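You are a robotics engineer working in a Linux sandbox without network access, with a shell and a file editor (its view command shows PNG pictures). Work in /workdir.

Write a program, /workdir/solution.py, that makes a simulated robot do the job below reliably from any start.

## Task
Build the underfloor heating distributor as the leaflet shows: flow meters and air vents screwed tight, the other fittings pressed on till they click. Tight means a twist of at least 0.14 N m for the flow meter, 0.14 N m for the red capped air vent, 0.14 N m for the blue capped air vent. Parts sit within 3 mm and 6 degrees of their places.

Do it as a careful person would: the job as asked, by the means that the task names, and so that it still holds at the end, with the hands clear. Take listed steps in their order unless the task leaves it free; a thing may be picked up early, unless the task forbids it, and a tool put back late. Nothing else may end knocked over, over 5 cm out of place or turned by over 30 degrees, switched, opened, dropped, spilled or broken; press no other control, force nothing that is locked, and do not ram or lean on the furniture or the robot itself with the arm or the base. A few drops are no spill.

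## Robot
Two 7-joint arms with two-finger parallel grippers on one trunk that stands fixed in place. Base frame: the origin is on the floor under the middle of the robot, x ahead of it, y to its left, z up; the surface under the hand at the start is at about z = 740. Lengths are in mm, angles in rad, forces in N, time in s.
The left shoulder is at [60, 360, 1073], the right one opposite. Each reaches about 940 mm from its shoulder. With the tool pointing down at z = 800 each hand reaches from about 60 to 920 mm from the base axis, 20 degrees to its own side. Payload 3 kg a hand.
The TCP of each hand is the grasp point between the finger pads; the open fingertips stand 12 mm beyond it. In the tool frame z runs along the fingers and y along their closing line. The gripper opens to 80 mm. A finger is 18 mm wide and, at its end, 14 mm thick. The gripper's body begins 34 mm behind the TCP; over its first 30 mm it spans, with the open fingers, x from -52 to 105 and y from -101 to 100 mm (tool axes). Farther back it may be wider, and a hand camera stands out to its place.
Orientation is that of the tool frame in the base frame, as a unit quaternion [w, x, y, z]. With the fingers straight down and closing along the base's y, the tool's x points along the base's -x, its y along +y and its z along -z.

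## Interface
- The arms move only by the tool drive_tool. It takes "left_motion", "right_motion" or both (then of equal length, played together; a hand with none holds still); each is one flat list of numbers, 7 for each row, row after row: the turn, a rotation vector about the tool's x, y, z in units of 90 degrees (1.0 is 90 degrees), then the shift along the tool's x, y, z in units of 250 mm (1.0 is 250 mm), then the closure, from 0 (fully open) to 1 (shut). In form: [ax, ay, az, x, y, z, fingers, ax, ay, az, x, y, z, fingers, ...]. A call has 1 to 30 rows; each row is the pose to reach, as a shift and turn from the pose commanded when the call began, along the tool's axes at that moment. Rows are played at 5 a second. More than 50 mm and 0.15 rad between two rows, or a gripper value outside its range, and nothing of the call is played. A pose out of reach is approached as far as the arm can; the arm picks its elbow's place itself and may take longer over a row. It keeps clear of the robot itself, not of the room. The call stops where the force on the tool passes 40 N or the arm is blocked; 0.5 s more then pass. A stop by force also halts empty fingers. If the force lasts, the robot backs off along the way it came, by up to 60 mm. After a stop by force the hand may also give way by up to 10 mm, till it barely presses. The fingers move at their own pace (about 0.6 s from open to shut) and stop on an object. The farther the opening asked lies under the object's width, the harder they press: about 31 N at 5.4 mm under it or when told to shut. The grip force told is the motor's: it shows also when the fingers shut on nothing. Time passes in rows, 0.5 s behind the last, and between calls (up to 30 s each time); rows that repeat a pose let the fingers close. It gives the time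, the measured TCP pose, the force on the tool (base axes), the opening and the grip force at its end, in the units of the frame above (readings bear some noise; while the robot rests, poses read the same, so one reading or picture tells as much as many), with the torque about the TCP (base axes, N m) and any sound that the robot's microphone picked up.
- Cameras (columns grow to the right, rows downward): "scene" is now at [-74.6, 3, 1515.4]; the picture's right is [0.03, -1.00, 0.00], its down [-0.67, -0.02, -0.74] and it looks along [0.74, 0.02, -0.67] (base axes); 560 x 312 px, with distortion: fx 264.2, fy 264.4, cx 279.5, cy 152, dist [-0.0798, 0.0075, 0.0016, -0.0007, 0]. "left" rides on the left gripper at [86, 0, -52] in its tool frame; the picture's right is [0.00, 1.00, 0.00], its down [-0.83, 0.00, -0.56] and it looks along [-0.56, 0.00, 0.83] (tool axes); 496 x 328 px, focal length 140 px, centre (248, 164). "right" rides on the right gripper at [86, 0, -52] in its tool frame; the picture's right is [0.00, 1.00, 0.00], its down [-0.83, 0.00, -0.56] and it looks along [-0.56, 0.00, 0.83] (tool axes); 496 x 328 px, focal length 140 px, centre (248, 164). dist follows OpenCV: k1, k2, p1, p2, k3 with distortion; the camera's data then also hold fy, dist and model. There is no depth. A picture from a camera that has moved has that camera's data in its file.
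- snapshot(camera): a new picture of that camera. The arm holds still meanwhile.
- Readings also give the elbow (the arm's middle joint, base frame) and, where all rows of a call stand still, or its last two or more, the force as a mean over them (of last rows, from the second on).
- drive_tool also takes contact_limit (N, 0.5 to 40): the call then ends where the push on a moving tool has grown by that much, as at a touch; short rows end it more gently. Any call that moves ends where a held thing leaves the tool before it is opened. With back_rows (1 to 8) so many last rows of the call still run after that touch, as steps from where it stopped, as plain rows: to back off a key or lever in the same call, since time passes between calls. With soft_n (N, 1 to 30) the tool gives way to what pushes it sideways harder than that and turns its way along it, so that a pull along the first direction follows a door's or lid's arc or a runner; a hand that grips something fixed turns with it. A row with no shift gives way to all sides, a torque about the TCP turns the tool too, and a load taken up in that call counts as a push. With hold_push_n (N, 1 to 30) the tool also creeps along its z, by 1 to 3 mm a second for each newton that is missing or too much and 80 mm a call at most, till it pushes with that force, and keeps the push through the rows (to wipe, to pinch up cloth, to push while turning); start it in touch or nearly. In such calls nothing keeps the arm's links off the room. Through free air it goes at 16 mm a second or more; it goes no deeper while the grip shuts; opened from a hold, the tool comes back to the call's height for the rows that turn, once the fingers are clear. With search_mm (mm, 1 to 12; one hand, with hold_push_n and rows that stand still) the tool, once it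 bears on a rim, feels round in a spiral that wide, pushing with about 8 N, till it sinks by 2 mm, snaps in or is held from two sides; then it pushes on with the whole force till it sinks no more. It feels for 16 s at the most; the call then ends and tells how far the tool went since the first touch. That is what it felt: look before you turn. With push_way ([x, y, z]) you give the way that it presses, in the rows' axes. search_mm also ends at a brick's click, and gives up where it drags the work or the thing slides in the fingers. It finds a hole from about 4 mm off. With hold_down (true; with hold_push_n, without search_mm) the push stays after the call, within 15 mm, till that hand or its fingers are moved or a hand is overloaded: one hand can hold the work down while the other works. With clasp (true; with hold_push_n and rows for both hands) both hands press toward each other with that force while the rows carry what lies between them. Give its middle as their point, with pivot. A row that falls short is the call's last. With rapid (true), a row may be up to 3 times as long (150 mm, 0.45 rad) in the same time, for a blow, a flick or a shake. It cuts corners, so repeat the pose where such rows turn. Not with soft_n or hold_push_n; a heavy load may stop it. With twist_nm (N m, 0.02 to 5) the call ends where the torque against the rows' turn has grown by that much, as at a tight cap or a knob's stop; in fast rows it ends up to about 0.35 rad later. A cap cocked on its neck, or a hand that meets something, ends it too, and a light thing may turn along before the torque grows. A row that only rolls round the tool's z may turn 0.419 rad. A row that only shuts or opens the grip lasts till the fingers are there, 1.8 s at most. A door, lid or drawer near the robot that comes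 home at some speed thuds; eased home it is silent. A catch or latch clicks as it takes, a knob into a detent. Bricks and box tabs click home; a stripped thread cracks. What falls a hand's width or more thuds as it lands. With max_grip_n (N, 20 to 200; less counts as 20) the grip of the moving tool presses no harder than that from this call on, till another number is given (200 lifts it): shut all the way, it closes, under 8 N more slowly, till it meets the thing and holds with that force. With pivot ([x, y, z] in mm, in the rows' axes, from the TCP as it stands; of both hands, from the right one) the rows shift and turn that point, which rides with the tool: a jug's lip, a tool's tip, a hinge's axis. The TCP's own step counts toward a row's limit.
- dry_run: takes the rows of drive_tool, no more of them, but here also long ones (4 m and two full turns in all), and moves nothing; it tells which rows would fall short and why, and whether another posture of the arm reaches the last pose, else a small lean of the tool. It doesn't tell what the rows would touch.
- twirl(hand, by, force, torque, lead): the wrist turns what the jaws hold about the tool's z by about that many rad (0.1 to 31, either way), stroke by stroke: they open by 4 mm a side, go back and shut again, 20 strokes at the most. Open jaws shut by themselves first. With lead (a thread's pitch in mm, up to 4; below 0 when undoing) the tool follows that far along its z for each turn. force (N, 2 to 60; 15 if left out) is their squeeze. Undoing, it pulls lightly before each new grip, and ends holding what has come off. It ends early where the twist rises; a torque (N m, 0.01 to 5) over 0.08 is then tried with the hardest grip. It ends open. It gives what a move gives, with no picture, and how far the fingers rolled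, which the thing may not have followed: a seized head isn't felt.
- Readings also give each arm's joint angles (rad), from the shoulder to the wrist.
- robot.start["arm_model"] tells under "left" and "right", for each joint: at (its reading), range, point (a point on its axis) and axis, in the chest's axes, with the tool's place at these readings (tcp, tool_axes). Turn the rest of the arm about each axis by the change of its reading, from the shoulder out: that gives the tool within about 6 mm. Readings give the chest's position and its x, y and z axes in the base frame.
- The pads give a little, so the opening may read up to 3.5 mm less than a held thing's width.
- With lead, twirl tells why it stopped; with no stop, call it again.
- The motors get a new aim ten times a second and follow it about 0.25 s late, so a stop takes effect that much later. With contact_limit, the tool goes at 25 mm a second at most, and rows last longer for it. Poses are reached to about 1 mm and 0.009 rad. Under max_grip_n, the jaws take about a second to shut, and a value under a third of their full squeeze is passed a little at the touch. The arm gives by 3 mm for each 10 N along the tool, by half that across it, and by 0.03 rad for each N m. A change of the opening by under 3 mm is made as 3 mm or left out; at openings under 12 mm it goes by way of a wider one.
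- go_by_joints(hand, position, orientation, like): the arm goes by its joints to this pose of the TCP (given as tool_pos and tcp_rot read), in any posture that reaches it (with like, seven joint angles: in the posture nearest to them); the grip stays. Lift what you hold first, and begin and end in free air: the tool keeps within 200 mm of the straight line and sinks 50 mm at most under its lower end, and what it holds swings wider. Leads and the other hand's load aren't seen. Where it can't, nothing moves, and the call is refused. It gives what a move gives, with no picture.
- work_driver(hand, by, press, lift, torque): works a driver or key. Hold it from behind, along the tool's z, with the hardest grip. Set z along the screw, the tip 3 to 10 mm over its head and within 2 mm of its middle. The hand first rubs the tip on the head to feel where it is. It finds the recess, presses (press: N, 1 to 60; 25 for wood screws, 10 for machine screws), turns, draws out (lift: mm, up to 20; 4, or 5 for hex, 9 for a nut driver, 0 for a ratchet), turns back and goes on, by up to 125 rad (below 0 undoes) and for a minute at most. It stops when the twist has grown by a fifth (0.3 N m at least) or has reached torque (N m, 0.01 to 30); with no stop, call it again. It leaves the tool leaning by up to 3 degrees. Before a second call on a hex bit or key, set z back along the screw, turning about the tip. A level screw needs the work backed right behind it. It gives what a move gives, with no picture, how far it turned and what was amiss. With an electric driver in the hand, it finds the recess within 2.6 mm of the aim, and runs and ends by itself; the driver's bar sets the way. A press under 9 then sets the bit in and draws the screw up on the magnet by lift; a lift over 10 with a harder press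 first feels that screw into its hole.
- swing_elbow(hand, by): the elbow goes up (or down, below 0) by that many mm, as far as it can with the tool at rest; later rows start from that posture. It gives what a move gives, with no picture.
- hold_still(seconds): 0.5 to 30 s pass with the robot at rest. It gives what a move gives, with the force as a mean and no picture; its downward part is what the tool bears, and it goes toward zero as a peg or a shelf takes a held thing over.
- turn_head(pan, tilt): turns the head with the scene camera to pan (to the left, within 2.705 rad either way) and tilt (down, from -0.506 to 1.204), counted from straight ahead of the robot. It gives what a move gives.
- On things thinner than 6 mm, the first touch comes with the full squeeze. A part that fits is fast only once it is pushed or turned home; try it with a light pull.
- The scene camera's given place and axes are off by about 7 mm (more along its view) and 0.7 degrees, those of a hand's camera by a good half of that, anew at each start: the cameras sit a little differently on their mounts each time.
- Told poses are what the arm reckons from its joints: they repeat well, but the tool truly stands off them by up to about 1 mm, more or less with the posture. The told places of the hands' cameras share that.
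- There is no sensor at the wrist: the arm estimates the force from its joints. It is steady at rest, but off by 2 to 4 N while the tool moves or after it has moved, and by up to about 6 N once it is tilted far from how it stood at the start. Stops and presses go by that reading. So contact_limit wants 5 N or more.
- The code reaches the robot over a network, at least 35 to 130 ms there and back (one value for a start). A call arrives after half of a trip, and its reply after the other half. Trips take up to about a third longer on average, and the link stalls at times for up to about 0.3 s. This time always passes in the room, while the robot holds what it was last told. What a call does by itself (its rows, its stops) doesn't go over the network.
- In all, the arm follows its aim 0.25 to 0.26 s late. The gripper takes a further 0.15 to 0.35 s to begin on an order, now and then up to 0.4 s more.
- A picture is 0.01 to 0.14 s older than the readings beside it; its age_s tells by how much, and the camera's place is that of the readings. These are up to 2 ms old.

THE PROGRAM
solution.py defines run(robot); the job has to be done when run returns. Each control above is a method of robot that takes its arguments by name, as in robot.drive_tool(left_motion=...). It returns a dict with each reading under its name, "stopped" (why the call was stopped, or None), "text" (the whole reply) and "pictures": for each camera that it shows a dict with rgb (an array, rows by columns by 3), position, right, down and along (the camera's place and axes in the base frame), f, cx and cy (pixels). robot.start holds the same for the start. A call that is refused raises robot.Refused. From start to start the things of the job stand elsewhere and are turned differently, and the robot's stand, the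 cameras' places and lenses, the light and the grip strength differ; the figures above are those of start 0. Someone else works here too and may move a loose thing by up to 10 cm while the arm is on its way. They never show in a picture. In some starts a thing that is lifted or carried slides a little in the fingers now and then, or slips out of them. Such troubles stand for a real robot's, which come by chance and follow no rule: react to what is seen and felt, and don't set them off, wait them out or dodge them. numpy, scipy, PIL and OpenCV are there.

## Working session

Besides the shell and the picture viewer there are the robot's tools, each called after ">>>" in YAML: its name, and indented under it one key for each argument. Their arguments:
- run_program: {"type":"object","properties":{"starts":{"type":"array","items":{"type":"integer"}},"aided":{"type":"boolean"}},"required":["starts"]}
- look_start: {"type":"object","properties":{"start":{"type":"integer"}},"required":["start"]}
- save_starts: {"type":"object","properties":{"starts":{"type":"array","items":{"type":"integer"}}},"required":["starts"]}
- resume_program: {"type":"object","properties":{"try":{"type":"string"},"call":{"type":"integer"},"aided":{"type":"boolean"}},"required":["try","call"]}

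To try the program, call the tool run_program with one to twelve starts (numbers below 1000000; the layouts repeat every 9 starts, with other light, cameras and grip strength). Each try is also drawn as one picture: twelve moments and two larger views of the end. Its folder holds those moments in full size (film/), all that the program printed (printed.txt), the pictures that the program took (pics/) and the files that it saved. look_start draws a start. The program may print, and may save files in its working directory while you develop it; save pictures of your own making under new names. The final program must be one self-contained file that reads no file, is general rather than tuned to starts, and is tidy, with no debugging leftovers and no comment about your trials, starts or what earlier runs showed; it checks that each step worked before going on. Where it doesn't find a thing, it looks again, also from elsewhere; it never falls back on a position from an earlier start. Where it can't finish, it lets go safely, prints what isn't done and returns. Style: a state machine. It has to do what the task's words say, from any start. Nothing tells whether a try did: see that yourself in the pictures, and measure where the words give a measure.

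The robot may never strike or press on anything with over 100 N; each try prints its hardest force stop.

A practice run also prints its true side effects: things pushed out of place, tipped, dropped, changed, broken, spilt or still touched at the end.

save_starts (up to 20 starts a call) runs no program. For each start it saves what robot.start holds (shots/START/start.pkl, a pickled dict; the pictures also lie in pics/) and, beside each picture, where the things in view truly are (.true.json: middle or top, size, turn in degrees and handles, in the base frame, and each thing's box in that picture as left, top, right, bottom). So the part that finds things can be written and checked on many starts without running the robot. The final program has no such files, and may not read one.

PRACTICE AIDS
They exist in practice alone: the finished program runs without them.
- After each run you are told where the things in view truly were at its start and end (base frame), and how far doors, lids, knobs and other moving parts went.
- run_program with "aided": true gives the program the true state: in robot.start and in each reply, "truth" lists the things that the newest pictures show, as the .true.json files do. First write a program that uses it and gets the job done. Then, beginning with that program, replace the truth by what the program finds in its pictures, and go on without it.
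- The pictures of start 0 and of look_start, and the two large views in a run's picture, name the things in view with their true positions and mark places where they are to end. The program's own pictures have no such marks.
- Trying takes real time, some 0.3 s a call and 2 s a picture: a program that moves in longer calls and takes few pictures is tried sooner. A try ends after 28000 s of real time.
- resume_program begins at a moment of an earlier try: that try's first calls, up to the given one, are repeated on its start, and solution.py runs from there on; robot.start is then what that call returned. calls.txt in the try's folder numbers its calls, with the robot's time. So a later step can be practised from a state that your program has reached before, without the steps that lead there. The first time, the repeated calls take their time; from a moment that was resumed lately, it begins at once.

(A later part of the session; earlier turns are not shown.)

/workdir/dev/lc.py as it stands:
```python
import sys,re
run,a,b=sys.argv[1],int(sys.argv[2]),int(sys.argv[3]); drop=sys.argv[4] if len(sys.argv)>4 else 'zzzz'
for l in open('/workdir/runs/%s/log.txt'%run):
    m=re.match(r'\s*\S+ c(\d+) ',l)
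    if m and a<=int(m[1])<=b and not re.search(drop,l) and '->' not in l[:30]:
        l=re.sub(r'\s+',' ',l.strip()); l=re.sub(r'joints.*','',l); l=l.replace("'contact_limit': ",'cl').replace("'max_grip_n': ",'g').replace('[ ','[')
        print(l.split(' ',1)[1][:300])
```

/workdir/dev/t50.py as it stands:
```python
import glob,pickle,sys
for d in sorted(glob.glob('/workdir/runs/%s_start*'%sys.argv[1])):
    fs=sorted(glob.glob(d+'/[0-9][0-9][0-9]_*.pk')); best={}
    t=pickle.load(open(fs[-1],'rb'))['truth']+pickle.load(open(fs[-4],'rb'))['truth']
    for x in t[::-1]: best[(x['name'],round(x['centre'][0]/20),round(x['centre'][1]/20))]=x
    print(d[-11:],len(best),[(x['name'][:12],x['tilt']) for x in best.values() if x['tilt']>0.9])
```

>>> run_program:
  starts: [110,111,112,113,114,115,116,117,118,119]
  aided: true

```text
start 110: the program ran to its end; ended at 1429 s after 611 calls; force stops 0; side effects: none; picture: runs/043_start110/film.png
truly, at the start (base frame, mm): red banded manifold bar middle [930.0, 259.0, 778.0], turned -90.0 degrees; blue banded manifold bar middle [930.0, -266.0, 778.0], turned -90.0 degrees; bar clamp middle [560.0, 254.0, 747.0], turned -105.0 degrees; bar clamp middle [564.0, 329.0, 747.0], turned -60.0 degrees; bar clamp middle [689.0, -292.0, 747.0], turned -74.0 degrees; bar clamp middle [631.0, -473.0, 747.0], turned -113.0 degrees; flow meter middle [835.0, 139.0, 769.0], turned -78.0 degrees; flow meter middle [849.0, 244.0, 769.0], turned -121.0 degrees; flow meter middle [848.0, 378.0, 769.0], turned -58.0 degrees; valve actuator middle [828.0, -186.0, 765.0], turned -123.0 degrees; valve actuator middle [738.0, -198.0, 765.0], turned -87.0 degrees; valve actuator middle [858.0, -429.0, 765.0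], turned -69.0 degrees; red capped air vent middle [755.0, 198.0, 764.0], turned -126.0 degrees; blue capped air vent middle [650.0, -233.0, 764.0], turned -88.0 degrees; red dial thermometer middle [800.0, 320.0, 751.0], turned -81.0 degrees; blue dial thermometer middle [795.0, -262.0, 751.0], turned -126.0 degrees
truly, at the end (base frame, mm): red banded manifold bar middle [806.0, -2.0, 820.0], turned -90.0 degrees; blue banded manifold bar middle [710.0, -2.0, 792.0], turned -90.0 degrees; bar clamp middle [806.0, 63.0, 848.0], turned -90.0 degrees; bar clamp middle [710.0, 63.0, 820.0], turned -90.0 degrees; bar clamp middle [710.0, -113.0, 820.0], turned -90.0 degrees; bar clamp middle [806.0, -113.0, 848.0], turned -90.0 degrees; flow meter middle [806.0, -25.0, 870.0], turned -72.0 degrees; flow meter middle [806.0, -73.0, 870.0], turned -123.0 degrees; flow meter middle [806.0, 23.0, 870.0], turned -56.0 degrees; valve actuator middle [710.0, -26.0, 838.0], turned -122.0 degrees; valve actuator middle [710.0, -74.0, 838.0], turned -118.0 degrees; valve actuator middle [710.0, 22.0, 838.0], turned -111.0 degrees; red capped air vent middle [806.0, -155.0, 865.0], turned -115.0 degrees; blue capped air vent middle [711.0, -156.0, 837.0], turned -83.0 degrees; red dial thermometer middle [806.0, 101.0, 851.0], turned -84.0 degrees; blue dial thermometer middle [709.0, 100.0, 823.0], turned -93.0 degrees
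PICK: the red thermometer has been moved
The distributor is built.
robot 1429 s, real 1295 s, 611 calls, 134 pictures

start 111: the program ran to its end; ended at 1405 s after 597 calls; force stops 0; side effects: none; picture: runs/043_start111/film.png
truly, at the start (base frame, mm): red banded manifold bar middle [930.0, 358.0, 778.0], turned -90.0 degrees; blue banded manifold bar middle [930.0, -167.0, 778.0], turned -90.0 degrees; bar clamp middle [603.0, 346.0, 747.0], turned -96.0 degrees; bar clamp middle [620.0, 509.0, 747.0], turned -128.0 degrees; bar clamp middle [670.0, -271.0, 747.0], turned -117.0 degrees; bar clamp middle [586.0, -233.0, 747.0], turned -111.0 degrees; flow meter middle [779.0, 283.0, 769.0], turned -128.0 degrees; flow meter middle [859.0, 424.0, 769.0], turned -93.0 degrees; flow meter middle [857.0, 493.0, 769.0], turned -92.0 degrees; valve actuator middle [824.0, -140.0, 765.0], turned -105.0 degrees; valve actuator middle [764.0, -112.0, 765.0], turned -85.0 degrees; valve actuator middle [833.0, -207.0, 765.0], turned -116.0 degrees; red capped air vent middle [822.0, 215.0, 764.0], turned -112.0 degrees; blue capped air vent middle [692.0, -182.0, 764.0], turned -65.0 degrees; red dial thermometer middle [700.0, 392.0, 751.0], turned -84.0 degrees; blue dial thermometer middle [758.0, -223.0, 751.0], turned -123.0 degrees
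truly, at the end (base frame, mm): red banded manifold bar middle [806.0, 98.0, 820.0], turned -90.0 degrees; blue banded manifold bar middle [710.0, 99.0, 792.0], turned -90.0 degrees; bar clamp middle [710.0, 163.0, 820.0], turned -90.0 degrees; bar clamp middle [806.0, 163.0, 848.0], turned -90.0 degrees; bar clamp middle [806.0, -13.0, 848.0], turned 90.0 degrees; bar clamp middle [710.0, -13.0, 820.0], turned -90.0 degrees; flow meter middle [806.0, 26.0, 870.0], turned -135.0 degrees; flow meter middle [806.0, 74.0, 870.0], turned -90.0 degrees; flow meter middle [806.0, 122.0, 870.0], turned -92.0 degrees; valve actuator middle [710.0, 76.0, 838.0], turned -101.0 degrees; valve actuator middle [710.0, 124.0, 838.0], turned -110.0 degrees; valve actuator middle [710.0, 28.0, 838.0], turned -116.0 degrees; red capped air vent middle [806.0, -56.0, 865.0], turned -85.0 degrees; blue capped air vent middle [710.0, -54.0, 837.0], turned -55.0 degrees; red dial thermometer middle [806.0, 200.0, 851.0], turned -118.0 degrees; blue dial thermometer middle [710.0, 202.0, 823.0], turned -94.0 degrees
The distributor is built.
robot 1405 s, real 1293 s, 597 calls, 130 pictures

start 112: the program ran to its end; ended at 1837 s after 824 calls; force stops 0; side effects: none; picture: runs/043_start112/film.png
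truly, at the start (base frame, mm): red banded manifold bar middle [930.0, 258.0, 778.0], turned -90.0 degrees; blue banded manifold bar middle [930.0, -267.0, 778.0], turned -90.0 degrees; bar clamp middle [693.0, 241.0, 747.0], turned -122.0 degrees; bar clamp middle [655.0, 434.0, 747.0], turned -52.0 degrees; bar clamp middle [579.0, -348.0, 747.0], turned -97.0 degrees; bar clamp middle [748.0, -493.0, 747.0], turned -92.0 degrees; flow meter middle [774.0, 130.0, 769.0], turned -94.0 degrees; flow meter middle [799.0, 226.0, 769.0], turned -103.0 degrees; flow meter middle [836.0, 350.0, 769.0], turned -71.0 degrees; valve actuator middle [775.0, -258.0, 765.0], turned -103.0 degrees; valve actuator middle [839.0, -257.0, 765.0], turned -92.0 degrees; valve actuator middle [860.0, -363.0, 765.0], turned -75.0 degrees; red capped air vent middle [718.0, 168.0, 764.0], turned -60.0 degrees; blue capped air vent middle [753.0, -177.0, 764.0], turned -114.0 degrees; red dial thermometer middle [705.0, 305.0, 751.0], turned -86.0 degrees; blue dial thermometer middle [698.0, -322.0, 751.0], turned -120.0 degrees
truly, at the end (base frame, mm): red banded manifold bar middle [806.0, -2.0, 820.0], turned -90.0 degrees; blue banded manifold bar middle [710.0, -1.0, 792.0], turned -90.0 degrees; bar clamp middle [806.0, 63.0, 848.0], turned -90.0 degrees; bar clamp middle [710.0, 63.0, 820.0], turned -90.0 degrees; bar clamp middle [806.0, -113.0, 848.0], turned -90.0 degrees; bar clamp middle [710.0, -113.0, 820.0], turned -90.0 degrees; flow meter middle [806.0, -73.0, 870.0], turned -90.0 degrees; flow meter middle [806.0, -25.0, 870.0], turned -104.0 degrees; flow meter middle [806.0, 23.0, 870.0], turned 179.0 degrees; valve actuator middle [710.0, -73.0, 838.0],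 turned -102.0 degrees; valve actuator middle [710.0, -25.0, 838.0], turned -99.0 degrees; valve actuator middle [710.0, 23.0, 838.0], turned -82.0 degrees; red capped air vent middle [806.0, -155.0, 865.0], turned -52.0 degrees; blue capped air vent middle [710.0, -155.0, 837.0], turned 169.0 degrees; red dial thermometer middle [806.0, 101.0, 851.0], turned -117.0 degrees; blue dial thermometer middle [710.0, 101.0, 823.0], turned -102.0 degrees
CARRY: the red bar slipped out of the fingers
CARRY: the actuator slipped out of the fingers
CARRY: the blue vent slipped out of the fingers
CARRY: the blue vent slipped out of the fingers
The distributor is built.
robot 1836 s, real 1622 s, 824 calls, 193 pictures

start 113: the program ran to its end; ended at 1381 s after 611 calls; force stops 0; side effects: none; picture: runs/043_start113/film.png
truly, at the start (base frame, mm): red banded manifold bar middle [930.0, 258.0, 778.0], turned -90.0 degrees; blue banded manifold bar middle [930.0, -267.0, 778.0], turned -90.0 degrees; bar clamp middle [742.0, 324.0, 747.0], turned -109.0 degrees; bar clamp middle [566.0, 419.0, 747.0], turned -61.0 degrees; bar clamp middle [783.0, -399.0, 747.0], turned -89.0 degrees; bar clamp middle [701.0, -395.0, 747.0], turned -80.0 degrees; flow meter middle [790.0, 252.0, 769.0], turned -107.0 degrees; flow meter middle [730.0, 264.0, 769.0], turned -115.0 degrees; flow meter middle [844.0, 387.0, 769.0], turned -98.0 degrees; valve actuator middle [825.0, -209.0, 765.0], turned -83.0 degrees; valve actuator middle [855.0, -295.0, 765.0], turned -77.0 degrees; valve actuator middle [848.0, -357.0, 765.0], turned -98.0 degrees; red capped air vent middle [770.0, 170.0, 764.0], turned -123.0 degrees; blue capped air vent middle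 [702.0, -276.0, 764.0], turned -104.0 degrees; red dial thermometer middle [824.0, 323.0, 751.0], turned -114.0 degrees; blue dial thermometer middle [639.0, -331.0, 751.0], turned -110.0 degrees
truly, at the end (base frame, mm): red banded manifold bar middle [806.0, -2.0, 820.0], turned -90.0 degrees; blue banded manifold bar middle [710.0, -2.0, 792.0], turned -90.0 degrees; bar clamp middle [710.0, 63.0, 820.0], turned -90.0 degrees; bar clamp middle [806.0, 63.0, 848.0], turned -90.0 degrees; bar clamp middle [806.0, -113.0, 848.0], turned -90.0 degrees; bar clamp middle [710.0, -113.0, 820.0], turned -90.0 degrees; flow meter middle [806.0, -25.0, 870.0], turned -106.0 degrees; flow meter middle [806.0, -73.0, 870.0], turned -125.0 degrees; flow meter middle [806.0, 23.0, 870.0], turned -96.0 degrees; valve actuator middle [710.0, -74.0, 838.0], turned -97.0 degrees; valve actuator middle [710.0, -26.0, 838.0], turned -75.0 degrees; valve actuator middle [710.0, 22.0, 838.0], turned -131.0 degrees; red capped air vent middle [806.0, -155.0, 865.0], turned -120.0 degrees; blue capped air vent middle [709.0, -156.0, 837.0], turned -88.0 degrees; red dial thermometer middle [806.0, 101.0, 851.0], turned -149.0 degrees; blue dial thermometer middle [711.0, 100.0, 823.0], turned -91.0 degrees
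The distributor is built.
robot 1381 s, real 1266 s, 611 calls, 126 pictures

start 114: the program ran to its end; ended at 1394 s after 598 calls; force stops 1, the hardest at 40 N; side effects: none; picture: runs/043_start114/film.png
truly, at the start (base frame, mm): red banded manifold bar middle [930.0, 258.0, 778.0], turned -90.0 degrees; blue banded manifold bar middle [930.0, -267.0, 778.0], turned -90.0 degrees; bar clamp middle [764.0, 291.0, 747.0], turned -62.0 degrees; bar clamp middle [582.0, 432.0, 747.0], turned -127.0 degrees; bar clamp middle [580.0, -295.0, 747.0], turned -69.0 degrees; bar clamp middle [578.0, -406.0, 747.0], turned -124.0 degrees; flow meter middle [767.0, 219.0, 769.0], turned -110.0 degrees; flow meter middle [858.0, 240.0, 769.0], turned -117.0 degrees; flow meter middle [834.0, 345.0, 769.0], turned -95.0 degrees; valve actuator middle [845.0, -200.0, 765.0], turned -102.0 degrees; valve actuator middle [851.0, -265.0, 765.0], turned -65.0 degrees; valve actuator middle [845.0, -428.0, 765.0], turned -97.0 degrees; red capped air vent middle [638.0, 108.0, 764.0], turned -112.0 degrees; blue capped air vent middle [686.0, -231.0, 764.0], turned -82.0 degrees; red dial thermometer middle [683.0, 310.0, 751.0], turned -118.0 degrees; blue dial thermometer middle [801.0, -346.0, 751.0], turned -85.0 degrees
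truly, at the end (base frame, mm): red banded manifold bar middle [806.0, -1.0, 820.0], turned -90.0 degrees; blue banded manifold bar middle [710.0, -2.0, 792.0], turned -90.0 degrees; bar clamp middle [710.0, 63.0, 820.0], turned -90.0 degrees; bar clamp middle [806.0, 63.0, 848.0], turned -90.0 degrees; bar clamp middle [806.0, -113.0, 848.0], turned -90.0 degrees; bar clamp middle [710.0, -113.0, 820.0], turned -90.0 degrees; flow meter middle [806.0, -25.0, 870.0], turned -108.0 degrees; flow meter middle [806.0, -73.0, 870.0], turned -122.0 degrees; flow meter middle [806.0, 23.0, 870.0], turned -96.0 degrees; valve actuator middle [710.0, -73.0, 838.0], turned -108.0 degrees; valve actuator middle [710.0, -25.0, 838.0], turned -67.0 degrees; valve actuator middle [710.0, 23.0, 838.0], turned -140.0 degrees; red capped air vent middle [806.0, -155.0, 865.0], turned -102.0 degrees; blue capped air vent middle [709.0, -155.0, 837.0], turned -64.0 degrees; red dial thermometer middle [806.0, 101.0, 851.0], turned -149.0 degrees; blue dial thermometer middle [710.0, 101.0, 823.0], turned -60.0 degrees
The distributor is built.
robot 1394 s, real 1285 s, 598 calls, 124 pictures

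start 115: the program ran to its end; ended at 1433 s after 625 calls; force stops 0; side effects: none; picture: runs/043_start115/film.png
truly, at the start (base frame, mm): red banded manifold bar middle [930.0, 258.0, 778.0], turned -90.0 degrees; blue banded manifold bar middle [930.0, -267.0, 778.0], turned -90.0 degrees; bar clamp middle [678.0, 255.0, 747.0], turned -105.0 degrees; bar clamp middle [561.0, 316.0, 747.0], turned -100.0 degrees; bar clamp middle [664.0, -356.0, 747.0], turned -87.0 degrees; bar clamp middle [692.0, -464.0, 747.0], turned -107.0 degrees; flow meter middle [785.0, 197.0, 769.0], turned -87.0 degrees; flow meter middle [839.0, 266.0, 769.0], turned -88.0 degrees; flow meter middle [837.0, 429.0, 769.0], turned -113.0 degrees; valve actuator middle [832.0, -167.0, 765.0], turned -94.0 degrees; valve actuator middle [732.0, -240.0, 765.0], turned -126.0 degrees; valve actuator middle [844.0, -259.0, 765.0], turned -117.0 degrees; red capped air vent middle [726.0, 188.0, 764.0], turned -122.0 degrees; blue capped air vent middle [662.0, -228.0, 764.0], turned -115.0 degrees; red dial thermometer middle [781.0, 316.0, 751.0], turned -105.0 degrees; blue dial thermometer middle [777.0, -330.0, 751.0], turned -106.0 degrees
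truly, at the end (base frame, mm): red banded manifold bar middle [806.0, -2.0, 820.0], turned -90.0 degrees; blue banded manifold bar middle [710.0, -2.0, 792.0], turned -90.0 degrees; bar clamp middle [806.0, 63.0, 848.0], turned -90.0 degrees; bar clamp middle [710.0, 63.0, 820.0], turned -90.0 degrees; bar clamp middle [806.0, -113.0, 848.0], turned -90.0 degrees; bar clamp middle [710.0, -113.0, 820.0], turned -89.0 degrees; flow meter middle [806.0, -25.0, 870.0], turned -60.0 degrees; flow meter middle [806.0, -73.0, 870.0], turned -80.0 degrees; flow meter middle [806.0, 23.0, 870.0], turned -103.0 degrees; valve actuator middle [710.0, -26.0, 838.0], turned -108.0 degrees; valve actuator middle [710.0, -74.0, 838.0], turned -124.0 degrees; valve actuator middle [710.0, 22.0, 838.0], turned -119.0 degrees; red capped air vent middle [807.0, -155.0, 865.0], turned -113.0 degrees; blue capped air vent middle [710.0, -156.0, 837.0], turned -112.0 degrees; red dial thermometer middle [806.0, 101.0, 851.0], turned -142.0 degrees; blue dial thermometer middle [710.0, 100.0, 823.0], turned -81.0 degrees
CHECK: the red vent is not in its place
The distributor is built.
robot 1433 s, real 1294 s, 625 calls, 137 pictures

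start 116: the program ran to its end; ended at 1446 s after 622 calls; force stops 0; side effects: none; picture: runs/043_start116/film.png
truly, at the start (base frame, mm): red banded manifold bar middle [930.0, 258.0, 778.0], turned -90.0 degrees; blue banded manifold bar middle [930.0, -267.0, 778.0], turned -90.0 degrees; bar clamp middle [569.0, 224.0, 747.0], turned -102.0 degrees; bar clamp middle [818.0, 460.0, 747.0], turned -93.0 degrees; bar clamp middle [568.0, -323.0, 747.0], turned -70.0 degrees; bar clamp middle [653.0, -423.0, 747.0], turned -96.0 degrees; flow meter middle [818.0, 161.0, 769.0], turned -94.0 degrees; flow meter middle [835.0, 232.0, 769.0], turned -86.0 degrees; flow meter middle [847.0, 401.0, 769.0], turned -98.0 degrees; valve actuator middle [787.0, -183.0, 765.0], turned -91.0 degrees; valve actuator middle [815.0, -255.0, 765.0], turned -72.0 degrees; valve actuator middle [837.0, -432.0, 765.0], turned -69.0 degrees; red capped air vent middle [734.0, 199.0, 764.0], turned -97.0 degrees; blue capped air vent middle [693.0, -244.0, 764.0], turned -90.0 degrees; red dial thermometer middle [854.0, 288.0, 751.0], turned -61.0 degrees; blue dial thermometer middle [772.0, -330.0, 751.0], turned -102.0 degrees
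truly, at the end (base frame, mm): red banded manifold bar middle [806.0, -1.0, 820.0], turned -90.0 degrees; blue banded manifold bar middle [710.0, -1.0, 792.0], turned -90.0 degrees; bar clamp middle [710.0, 63.0, 820.0], turned -89.0 degrees; bar clamp middle [806.0, 63.0, 848.0], turned -90.0 degrees; bar clamp middle [806.0, -113.0, 848.0], turned -90.0 degrees; bar clamp middle [710.0, -113.0, 820.0], turned -90.0 degrees; flow meter middle [806.0, -73.0, 870.0], turned -92.0 degrees; flow meter middle [806.0, -25.0, 870.0], turned -101.0 degrees; flow meter middle [806.0, 23.0, 870.0], turned -89.0 degrees; valve actuator middle [710.0, -25.0, 838.0], turned -94.0 degrees; valve actuator middle [710.0, -73.0, 838.0], turned -80.0 degrees; valve actuator middle [710.0, 23.0, 838.0], turned -99.0 degrees; red capped air vent middle [806.0, -155.0, 865.0], turned -86.0 degrees; blue capped air vent middle [710.0, -155.0, 837.0], turned -87.0 degrees; red dial thermometer middle [806.0, 101.0, 851.0], turned -113.0 degrees; blue dial thermometer middle [710.0, 101.0, 823.0], turned -77.0 degrees
PUSH: the left arm falls short
The distributor is built.
robot 1446 s, real 1317 s, 622 calls, 135 pictures

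start 117: the program ran to its end; ended at 1447 s after 614 calls; force stops 0; side effects: none; picture: runs/043_start117/film.png
truly, at the start (base frame, mm): red banded manifold bar middle [930.0, 258.0, 778.0], turned -90.0 degrees; blue banded manifold bar middle [930.0, -267.0, 778.0], turned -90.0 degrees; bar clamp middle [566.0, 288.0, 747.0], turned -123.0 degrees; bar clamp middle [606.0, 342.0, 747.0], turned -94.0 degrees; bar clamp middle [598.0, -376.0, 747.0], turned -52.0 degrees; bar clamp middle [744.0, -388.0, 747.0], turned -95.0 degrees; flow meter middle [729.0, 214.0, 769.0], turned -76.0 degrees; flow meter middle [835.0, 234.0, 769.0], turned -120.0 degrees; flow meter middle [856.0, 337.0, 769.0], turned -126.0 degrees; valve actuator middle [847.0, -238.0, 765.0], turned -81.0 degrees; valve actuator middle [746.0, -205.0, 765.0], turned -112.0 degrees; valve actuator middle [857.0, -348.0, 765.0], turned -60.0 degrees; red capped air vent middle [764.0, 160.0, 764.0], turned -65.0 degrees; blue capped air vent middle [833.0, -167.0, 764.0], turned -117.0 degrees; red dial thermometer middle [730.0, 291.0, 751.0], turned -97.0 degrees; blue dial thermometer middle [734.0, -290.0, 751.0], turned -63.0 degrees
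truly, at the end (base frame, mm): red banded manifold bar middle [806.0, -1.0, 820.0], turned -90.0 degrees; blue banded manifold bar middle [710.0, -2.0, 792.0], turned -90.0 degrees; bar clamp middle [710.0, 63.0, 820.0], turned -90.0 degrees; bar clamp middle [806.0, 63.0, 848.0], turned -90.0 degrees; bar clamp middle [710.0, -113.0, 820.0], turned -90.0 degrees; bar clamp middle [806.0, -113.0, 848.0], turned -90.0 degrees; flow meter middle [806.0, -25.0, 870.0], turned -78.0 degrees; flow meter middle [806.0, -73.0, 870.0], turned -121.0 degrees; flow meter middle [806.0, 23.0, 870.0], turned -122.0 degrees; valve actuator middle [710.0, -26.0, 838.0], turned -83.0 degrees; valve actuator middle [710.0, -74.0, 838.0], turned -132.0 degrees; valve actuator middle [710.0, 22.0, 838.0], turned -59.0 degrees; red capped air vent middle [807.0, -155.0, 865.0], turned -118.0 degrees; blue capped air vent middle [710.0, -156.0, 837.0], turned -131.0 degrees; red dial thermometer middle [806.0, 101.0, 851.0], turned -121.0 degrees; blue dial thermometer middle [710.0, 100.0, 823.0], turned -78.0 degrees
The distributor is built.
robot 1446 s, real 1308 s, 614 calls, 133 pictures

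start 118: the program ran to its end; ended at 1413 s after 591 calls; force stops 0; side effects: none; picture: runs/043_start118/film.png
truly, at the start (base frame, mm): red banded manifold bar middle [930.0, 259.0, 778.0], turned -90.0 degrees; blue banded manifold bar middle [930.0, -266.0, 778.0], turned -90.0 degrees; bar clamp middle [681.0, 322.0, 747.0], turned -118.0 degrees; bar clamp middle [687.0, 383.0, 747.0], turned -119.0 degrees; bar clamp middle [598.0, -256.0, 747.0], turned -86.0 degrees; bar clamp middle [596.0, -377.0, 747.0], turned -115.0 degrees; flow meter middle [724.0, 259.0, 769.0], turned -112.0 degrees; flow meter middle [860.0, 299.0, 769.0], turned -88.0 degrees; flow meter middle [841.0, 363.0, 769.0], turned -109.0 degrees; valve actuator middle [754.0, -201.0, 765.0], turned -108.0 degrees; valve actuator middle [839.0, -314.0, 765.0], turned -112.0 degrees; valve actuator middle [844.0, -381.0, 765.0], turned -66.0 degrees; red capped air vent middle [841.0, 179.0, 764.0], turned -54.0 degrees; blue capped air vent middle [676.0, -242.0, 764.0], turned -112.0 degrees; red dial thermometer middle [759.0, 330.0, 751.0], turned -90.0 degrees; blue dial thermometer middle [664.0, -300.0, 751.0], turned -83.0 degrees
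truly, at the end (base frame, mm): red banded manifold bar middle [806.0, -1.0, 820.0], turned -90.0 degrees; blue banded manifold bar middle [710.0, -1.0, 792.0], turned -90.0 degrees; bar clamp middle [806.0, 63.0, 848.0], turned -90.0 degrees; bar clamp middle [710.0, 63.0, 820.0], turned -90.0 degrees; bar clamp middle [710.0, -113.0, 820.0], turned -90.0 degrees; bar clamp middle [806.0, -113.0, 848.0], turned -90.0 degrees; flow meter middle [806.0, -24.0, 870.0], turned -112.0 degrees; flow meter middle [806.0, -72.0, 870.0], turned -90.0 degrees; flow meter middle [806.0, 24.0, 870.0], turned -117.0 degrees; valve actuator middle [710.0, -72.0, 838.0], turned -133.0 degrees; valve actuator middle [710.0, -24.0, 838.0], turned -107.0 degrees; valve actuator middle [710.0, 24.0, 838.0], turned -58.0 degrees; red capped air vent middle [805.0, -154.0, 865.0], turned -45.0 degrees; blue capped air vent middle [710.0, -154.0, 837.0], turned -102.0 degrees; red dial thermometer middle [807.0, 102.0, 851.0], turned -131.0 degrees; blue dial thermometer middle [710.0, 102.0, 823.0], turned -66.0 degrees
The distributor is built.
robot 1413 s, real 1282 s, 591 calls, 126 pictures

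start 119: the program ran to its end; ended at 1404 s after 600 calls; force stops 0; side effects: none; picture: runs/043_start119/film.png
truly, at the start (base frame, mm): red banded manifold bar middle [930.0, 258.0, 778.0], turned -90.0 degrees; blue banded manifold bar middle [930.0, -267.0, 778.0], turned -90.0 degrees; bar clamp middle [560.0, 254.0, 747.0], turned -105.0 degrees; bar clamp middle [564.0, 328.0, 747.0], turned -60.0 degrees; bar clamp middle [689.0, -292.0, 747.0], turned -74.0 degrees; bar clamp middle [631.0, -473.0, 747.0], turned -113.0 degrees; flow meter middle [835.0, 139.0, 769.0], turned -78.0 degrees; flow meter middle [849.0, 243.0, 769.0], turned -121.0 degrees; flow meter middle [848.0, 378.0, 769.0], turned -58.0 degrees; valve actuator middle [828.0, -186.0, 765.0], turned -123.0 degrees; valve actuator middle [738.0, -198.0, 765.0], turned -87.0 degrees; valve actuator middle [858.0, -429.0, 765.0], turned -69.0 degrees; red capped air vent middle [755.0, 197.0, 764.0], turned -126.0 degrees; blue capped air vent middle [650.0, -234.0, 764.0], turned -88.0 degrees; red dial thermometer middle [801.0, 320.0, 751.0], turned -81.0 degrees; blue dial thermometer middle [795.0, -263.0, 751.0], turned -126.0 degrees
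truly, at the end (base frame, mm): red banded manifold bar middle [806.0, -1.0, 820.0], turned -90.0 degrees; blue banded manifold bar middle [710.0, -2.0, 792.0], turned -90.0 degrees; bar clamp middle [806.0, 63.0, 848.0], turned -90.0 degrees; bar clamp middle [710.0, 63.0, 820.0], turned -90.0 degrees; bar clamp middle [710.0, -113.0, 820.0], turned -90.0 degrees; bar clamp middle [806.0, -113.0, 848.0], turned -90.0 degrees; flow meter middle [806.0, -24.0, 870.0], turned -68.0 degrees; flow meter middle [806.0, -72.0, 870.0], turned -118.0 degrees; flow meter middle [806.0, 24.0, 870.0], turned -54.0 degrees; valve actuator middle [710.0, -25.0, 838.0], turned -128.0 degrees; valve actuator middle [710.0, -73.0, 838.0], turned -106.0 degrees; valve actuator middle [710.0, 23.0, 838.0], turned -112.0 degrees; red capped air vent middle [807.0, -154.0, 865.0], turned -96.0 degrees; blue capped air vent middle [710.0, -155.0, 837.0], turned -86.0 degrees; red dial thermometer middle [806.0, 102.0, 851.0], turned -108.0 degrees; blue dial thermometer middle [709.0, 101.0, 823.0], turned -106.0 degrees
The distributor is built.
robot 1404 s, real 1281 s, 600 calls, 127 pictures
```

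```bash
cd /workdir/dev; grep -n "TROUBLE" ../runs/043_start11[056]/log.txt; grep -n "force" ../runs/043_start114/log.txt | grep -i "40" | head -3 | cut -c1-300; ls ../runs/043_start115/film | head -20; python3 t50.py 043 | tail -15
```

```text
../runs/043_start110/log.txt:820: 1225.8 c516 PICK     TROUBLE
../runs/043_start115/log.txt:802: 1194.2 c506 CHECK    TROUBLE
../runs/043_start116/log.txt:845: 1248.1 c529 PUSH     TROUBLE
166:  216.7 c108 PICK        drive l 6  [927.7 259.6 786.6] [ 78.5 -15.7 -37.3] o 32.3 F [-1.7, -1.5, 6.2] Tz 0.0 ['stopped in row 3 (left hand): the force on the tool passed its limit at 40 N (the readings are from after the stop)']
292:  340.1 c169 PRESS       drive l 24 {'contact_limit': 28} [711.7  62.4 832.1] [ 0.  -4.9  0. ] o 19.2 F [1.6, -1.6, 2.6] Tz 0.21 ['heard: snap', 'stopped in row 15 (left hand): the force on the tool changed by as much as was asked']
356:  400.0 c201 INSERT      drive r 15 {'contact_limit': 8.0} [805.1 -74.6 887.2] [44.8 15.   0. ] o 14.1 F [0.1, 0.2, 0.3] Tz 0.15 ['stopped in row 13 (right hand): the force on the tool changed by as much as was asked']
00_0s.png
01_39s.png
02_94s.png
03_157s.png
04_230s.png
05_334s.png
06_464s.png
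07_649s.png
08_849s.png
09_1045s.png
10_1229s.png
11_1433s.png
43_start110 16 []
43_start111 16 []
43_start112 16 []
43_start113 17 []
43_start114 18 []
43_start115 16 []
43_start116 16 [('red dial the', 1)]
43_start117 17 []
43_start118 16 []
43_start119 16 []
```

```bash
cd /workdir/dev; python3 lc.py 043_start115 498 520 | cut -c1-220; echo; python3 lc.py 043_start116 516 556 | cut -c1-250
```

```text
c498 SCREW drive r 3 {g200} [807.5 -156.8 870.2] [105. 4.8 0.3] o 28.5 F [-4.6, -3.5, 1.8] Tz 0.0
c499 SCREW drive r 18 {'twist_nm': 0.22} [807.5 -157.7 870.5] [103. 4.9 -0.1] o 28.7 F [-1.7, -3.5, -0.1] Tz -0.17 ['stopped in row 2 (right hand): the torque grew by the amount asked']
c499 SCREW rise -0.1
c500 RELEASE drive r 2 [806.7 -156.5 870.7] [102.9 4.9 0.4] o 37.6 F [-2.1, -1.4, -0.1] Tz -0.05
c501 RELEASE drive r 5 [806.7 -156.6 918.2] [102.9 4.9 0.4] o 37.6 F [1.0, -2.1, 0.1] Tz 0.01
c502 CHECK look 104 red capped air [806.0, -154.0] z840.0 tilt 0 yaw -112.0
c502 CHECK fit red vent [807.5 -155.8 842.5] tilt 0.0 yaw 0.0 moved [0. 0. 2.4] n 84 share 0.82 1
c503 CHECK drive r 12 [774.5 -123.7 918.2] [45.2 5.1 -0. ] o 37.6 F [-1.0, -1.3, 0.7] Tz -0.02
c504 CHECK look 105 red capped air [806.0, -154.0] z840.0 tilt 0 yaw -112.0
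c505 CHECK drive r 5 [806.2 -155.9 918.1] [44.8 5. 0.1] o 37.6 F [-1.7, -0.8, -1.0] Tz 0.11
c506 CHECK look 106 red capped air [806.0, -154.0] z840.0 tilt 0 yaw -112.0
c506 CHECK fit red vent [807.5 -155.8 840.9] tilt 0.0 yaw 0.0 moved [0. 0. 0.7] n 169 share 0.28 2
c506 CHECK fit red vent [807.5 -155.8 840.8] tilt 0.0 yaw 0.0 moved [0. 0. -4.3] n 169 share 0.27 2
c506 CHECK fit red vent [807.5 -155.8 847.4] tilt 0.0 yaw 0.0 moved [0. 0. -2.7] n 168 share 0.19 2
c506 CHECK TROUBLE
c507 RECOVER drive r 4 [806.2 -155.6 918.4] [44.8 5. -0.1] o 37.6 F [-1.7, -0.8, -0.8] Tz 0.11
c508 FIND drive r 7 [780.4 -266.5 910.5] [55. 4.9 -0.1] o 79.6 F [-1.3, 0.1, 0.2] Tz 0.11
c509 FIND look 107 red capped air [806.0, -154.0] z840.0 tilt 0 yaw -112.0
c510 FIND drive r 12 [730.1 -155.8 910.1] [0.2 4.8 0.2] o 79.6 F [-1.4, -0.2, -0.8] Tz 0.31
c511 FIND look 108 red capped air [806.0, -154.0] z840.0 tilt 0 yaw -112.0
c512 FIND drive r 10 [770.4 -45.1 927.3] [-45.3 0.2 -0.2] o 79.6 F [-0.3, -1.6, 0.0] Tz 0.26
c513 FIND look 109 red capped air [806.0, -154.0] z840.0 tilt 0 yaw -112.0
c513 FIND fit blue thermometer [777.6 -329.7 740.1] tilt 0.0 yaw -99.6 moved [-0.7 -0. 0. ] n 90 share 0.73 1
c513 FIND fit red vent [897.1 82. 740.1] tilt 0.0 yaw -132.4 moved [0. 0. 0.] n 21 share 0.00 1
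c513 FIND fit red vent [895. 31.1 740.1] tilt 0.0 yaw -132.5 moved [0. 0. 0.] n 6 share 0.00 2
c513 FIND fit red vent [866.9 17.7 740.1] tilt 0.0 yaw 61.1 moved [-0.5 1.2 0. ] n 3 share 0.00 2
c513 FIND fit red vent [863.8 19.6 754.3] tilt 90.0 yaw 156.0 moved [0. 0. 0.] n 10 share 0.00 2
c513 FIND fit red vent [881. 92.7 754.3] tilt 90.0 yaw 77.6 moved [0. 0. 0.] n 19 share 0.00 1
c513 FIND fit red vent [874.2 -1.4 754.3] tilt 90.0 yaw 138.1 moved [0. 0. 0.] n 11 share 0.00 2
c513 FIND fit red vent [883.5 63.9 754.3] tilt 90.0 yaw -24.0 moved [0. 0. 0.] n 12 share 0.00 2
c513 FIND fit red vent [896.3 50.4 754.3] tilt 90.0 yaw -69.0 moved [0. 0. 0.] n 16 share 0.00 2
c513 FIND fit red vent [864.8 64.3 754.3] tilt 90.0 yaw 21.0 moved [-0.1 -0. 0. ] n 1 share 0.00 2
c513 FIND fit red vent [882.3 19.1 754.3] tilt 90.0 yaw -159.0 moved [0. 0. 0.] n 1 share 0.00 2
c513 FIND fit red vent [849.5 32.9 754.3] tilt 90.0 yaw 111.2 moved [-1.5 -0.1 0. ] n 16 share 0.06 2
c513 FIND fit red vent [895.8 31.9 754.3] tilt 90.0 yaw -114.0 moved [0. 0. 0.] n 3 share 0.00 2
c513 FIND fit red vent [851.5 51.6 754.3] tilt 90.0 yaw 66.0 moved [0. 0. 0.] n 5 share 0.00 2
c513 FIND fit red vent [806.4 -154.1 840.6] tilt 0.6 yaw -107.7 moved [2.9 0.6 1.4] n 272 share 0.91 3
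c514 PLAN dry_run every row is in reach
c514 PLAN MOVE right red vent [806.4 -154.1 840.6] tilt 0.6 yaw -107.7 pick [806.4 -154.5 871.1][42.3 4.9 0.6] place [806.3 -155.6 870.6][45. 5. -0.] slot score 9.6 
c515 AIM drive r 17 [774. -124.2 919.3] [45.1 5.3 -0.2] o 59.7 F [-1.3, 2.0, 0.0] Tz 0.04
c516 AIM look 110 red capped air [806.0, -154.0] z840.0 tilt 0 yaw -112.0
c517 AIM drive r 5 [806.7 -155.6 905.6] [45. 4.9 0.3] o 59.7 F [0.5, -1.5, -0.5] Tz 0.33
c518 AIM look 111 red capped air [806.0, -154.0] z840.0 tilt 0 yaw -112.0
c518 AIM fit red bar [807.4 -23.5 808.1] tilt 0.0 yaw 0.0 moved [0.9 1.9 0. ] n 55 share 0.89 2
c519 PICK drive r 4 [806.5 -154.9 905.9] [42.6 4.9 0.2] o 42.8 F [-0.1, -1.6, -0.3] Tz 0.34
c520 PICK look 112 red capped air [806.0, -154.0] z840.0 tilt 0 yaw -112.0
c520 PICK fit red vent [806.1 -154.1 840.6] tilt 0.6 yaw -107.7 moved [-0.3 -0. 0. ] n 84 share 0.89 1

c516 AIM look 108
c517 AIM drive l 5 [805.8 103.2 879. ] [-75.4 20. 0.1] o 60.0 F [0.7, 0.0, -1.2] Tz 0.01
c518 AIM look 109
c518 AIM fit red bar [806.3 -25. 807.5] tilt 0.0 yaw -0.0 moved [0.3 -0.4 0. ] n 113 share 0.75 2
c519 PICK drive l 13 [851.2 290.5 825.6] [-27.5 19.9 -0.1] o 47.1 F [-0.6, 0.9, -0.5] Tz -0.16
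c520 PICK look 110 red dial therm [854.0, 288.0] z740.0 tilt 0 yaw -61.0
c520 PICK fit blue wheel [784.3 384.5 739.5] tilt 0.0 yaw -88.0 moved [1.5 0. 0. ] n 25 share 0.36 1
c520 PICK fit red thermometer [855.2 288.7 739.5] tilt 0.0 yaw 17.4 moved [2.5 -1.5 0. ] n 90 share 0.82 1
c521 PICK drive l 8 {cl8.0} [854.5 289.2 758.1] [-27.6 20. -0.1] o 47.1 F [-1.1, -0.2, -0.4] Tz -0.02
c522 PICK look 111 red dial therm [854.0, 288.0] z740.0 tilt 0 yaw -61.0
c522 PICK fit red thermometer [857. 287.5 739.5] tilt 0.0 yaw 17.4 moved [1.8 -1.2 0. ] n 76 share 0.92 1
c522 PICK fit red thermometer [855.6 288.4 739.5] tilt 0.0 yaw 17.4 moved [0.4 -0.3 0. ] n 166 share 0.76 2
c523 PICK drive l 2 {g200} [854.5 289.2 758.2] [-27.6 20. -0.1] o 33.1 F [-0.7, -0.1, -0.5] Tz -0.03
c523 PICK hold [5.1 0. 18. ] planned [5.1 0. 17.6]
c524 CARRY drive l 14 [805.8 102. 882.4] [-74.8 19.9 -0. ] o 33.1 F [0.3, 1.4, -1.5] Tz -0.09
c525 INSERT drive l 14 {cl8.0} [806.4 102.2 864.1] [-75.3 19.9 -0. ] o 33.1 F [0.9, -0.6, -0.3] Tz -0.01 ['stopped in row 11 (left hand): the force on the tool changed by as much as was asked']
c525 INSERT rise 5.9 off [0.4 -0.1] tries 16
c526 PRESS drive l 24 {cl28} [805.7 103.1 858.6] [-75.3 20.4 0.5] o 32.7 F [1.2, -0.4, 0.8] Tz 0.0 ['heard: snap', 'stopped in row 17 (left hand): the force on the tool changed by as much as was asked']
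c526 PRESS rise 0.4
c527 RELEASE drive l 2 [804.7 102.8 857.7] [-75.2 19.8 0.1] o 42.6 F [-0.4, 0.9, 0.4] Tz -0.01
c528 RELEASE drive l 4 [804.7 102.5 894.3] [-75.2 19.8 0.1] o 42.6 F [0.8, 1.2, -1.3] Tz -0.11
c529 PUSH drive l 15 [806.1 104.3 893.4] [-24.9 4.6 -5.3] o 0.0 F [-0.5, 1.5, -1.1] Tz 0.04 ['left hand out of reach, approached as far as the arm can: row 11 (row 11: joint 1 at its end (1 is at the shoulder); short by 2.0 mm and 0.105 rad)']
c529 PUSH TROUBLE
c530 RECOVER drive l 5 [776.4 103.5 1039.6] [-25. 4.6 -5.3] o 0.0 F [0.8, 1.2, -1.3] Tz -0.03
c531 RECOVER go_by_
c532 RECOVER drive l 4 [462.1 251.5 1029.3] [-0.3 -0. 0. ] o 0.0 F [0.4, -0.1, 0.5] Tz 0.05
c533 RECOVER look 112 red dial therm [806.0, 102.0] z839.0 tilt 6 yaw -112.0
c534 PLAN dry_run every row is in reach
c534 PLAN MOVE left red thermometer [806.3 101. 839.5] tilt 0.0 yaw -0.0 pick [806. 102.2 857.8][-75. 20. 0.] place [805.8 102.6 857.8][-75. 20. 0.] slot score 8.8 
c535 AIM drive l 21 [762.1 92.8 891.8] [-74.9 19.9 -0.2] o 60.0 F [-0.5, 1.2, -1.5] Tz -0.01
c536 AIM look 113 red dial therm [806.0, 102.0] z839.0 tilt 6 yaw -112.0
c537 AIM drive l 5 [806.2 102.3 893.7] [-74.9 20. 0.2] o 60.0 F [-1.4, 0.2, -0.8] Tz -0.14
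c538 AIM look 114 red dial therm [806.0, 102.0] z839.0 tilt 6 yaw -112.0
c538 AIM fit red bar [806.2 -25.2 807.5] tilt 0.0 yaw -0.0 moved [0.2 -0.6 0. ] n 47 share 0.74 2
c539 PICK drive l 4 [806.1 102.2 893.9] [-74.9 20. 0.2] o 46.7 F [-1.1, 0.0, -0.8] Tz -0.15
c540 PICK look 115 red dial therm [806.0, 102.0] z839.0 tilt 6 yaw -112.0
c540 PICK fit red thermometer [805. 104.4 839.5] tilt 0.0 yaw -0.0 moved [-1.3 3.4 0. ] n 82 share 0.65 1
c541 PICK drive l 6 {cl8.0} [804.6 105.3 857.3] [-75.3 19.8 -0.2] o 46.7 F [0.1, 0.3, -0.4] Tz 0.04
c542 PICK look 116 red dial therm [806.0, 102.0] z839.0 tilt 6 yaw -112.0
c542 PICK fit red thermometer [804.8 105.7 839.5] tilt 0.0 yaw -0.0 moved [-0.1 1.4 0. ] n 77 share 0.53 1
c542 PICK fit red thermometer [805. 104.8 839.5] tilt 0.0 yaw -0.0 moved [0. 0.4 0. ] n 159 share 0.57 2
c543 PICK drive l 2 {g200} [804.7 105.3 857.4] [-75.2 19.8 -0.2] o 32.7 F [0.5, 0.2, -0.4] Tz 0.04
c543 PICK hold [5.5 0. 17. ] planned [5.1 -0. 17.6]
c544 INSERT drive l 11 {cl8} [804.3 105.3 857.4] [-75.2 19.8 -0.2] o 32.7 F [0.6, 0.8, -4.4] Tz 0.07 ['stopped in row 5 (left hand): the force on the tool changed by as much as was asked']
c544 INSERT rise 0.0 off [-1.9 4. ] tries 17
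c545 PRESS drive l 24 {cl28} [804.4 104.9 855.9] [-75.4 20.5 0.4] o 32.7 F [0.9, 0.5, 0.8] Tz 0.07 ['stopped in row 16 (left hand): the force on the tool changed by as much as was asked']
c546 PRESS drive l 24 {cl33} [804.1 104.8 855.9] [-75.2 20.5 0.2] o 32.7 F [2.4, 0.0, 1.4] Tz 0.03 ['stopped in row 17 (left hand): the force on the tool changed by as much as was asked']
c547 PRESS drive l 13 {cl8} [804.1 103.4 855.9] [-75.1 19.8 -0. ] o 32.7 F [1.7, 2.4, -1.0] Tz 0.04 ['stopped in row 6 (left hand): the force on the tool changed by as much as was asked']
c547 PRESS rise -1.5
c548 RELEASE drive l 2 [804. 103.5 857.1] [-75.1 19.8 -0. ] o 42.6 F [0.4, 1.2, -2.1] Tz -0.05
c549 RELEASE drive l 4 [804.4 103.6 893.3] [-75.1 19.8 -0. ] o 42.6 F [-0.9, 1.0, -0.7] Tz -0.02
c550 PUSH drive l 15 [806. 100.7 891.2] [-0. -0.3 -0.1] o 0.0 F [0.8, 1.8, -1.6] Tz 0.03
c551 PUSH drive l 11 {cl8.0} [806.8 100.4 874.2] [-0.1 0.5 -0.3] o 0.0 F [2.2, 2.2, 5.0] Tz 0.12
c552 PUSH drive l 24 {cl28} [807.5 100.5 873.6] [-0.1 0.7 -0.6] o 0.0 F [2.4, 0.6, 1.7] Tz 0.07 ['stopped in row 16 (left hand): the force on the tool changed by as much as was asked']
c553 PUSH drive l 15 [805.9 103.4 892.4] [-75. 19.3 -0.2] o 42.2 F [1.0, 0.9, -1.9] Tz -0.07
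c554 CHECK look 117 red dial therm [805.0, 100.0] z840.0 tilt 1 yaw -112.0
c554 CHECK fit red thermometer [806.3 100.8 838.7] tilt 0.0 yaw -0.0 moved [0. 0. -0.8] n 82 share 0.62 1
c555 PLAN drive l 16 [450.3 480.7 948.5] [0.1 -0.2 -0.3] o 80.2 F [1.3, 2.1, -2.5] Tz 0.04
c556 PLAN dry_run every row is in reach
c556 PLAN MOVE right blue thermometer [772. -329.6 739.5] tilt 0.0 yaw -115.2 pick [771.8 -329.8 762. ][49.8 5. -0. ] place [710. 101. 834.][75. 5. -0.] slot score 3.8 
```

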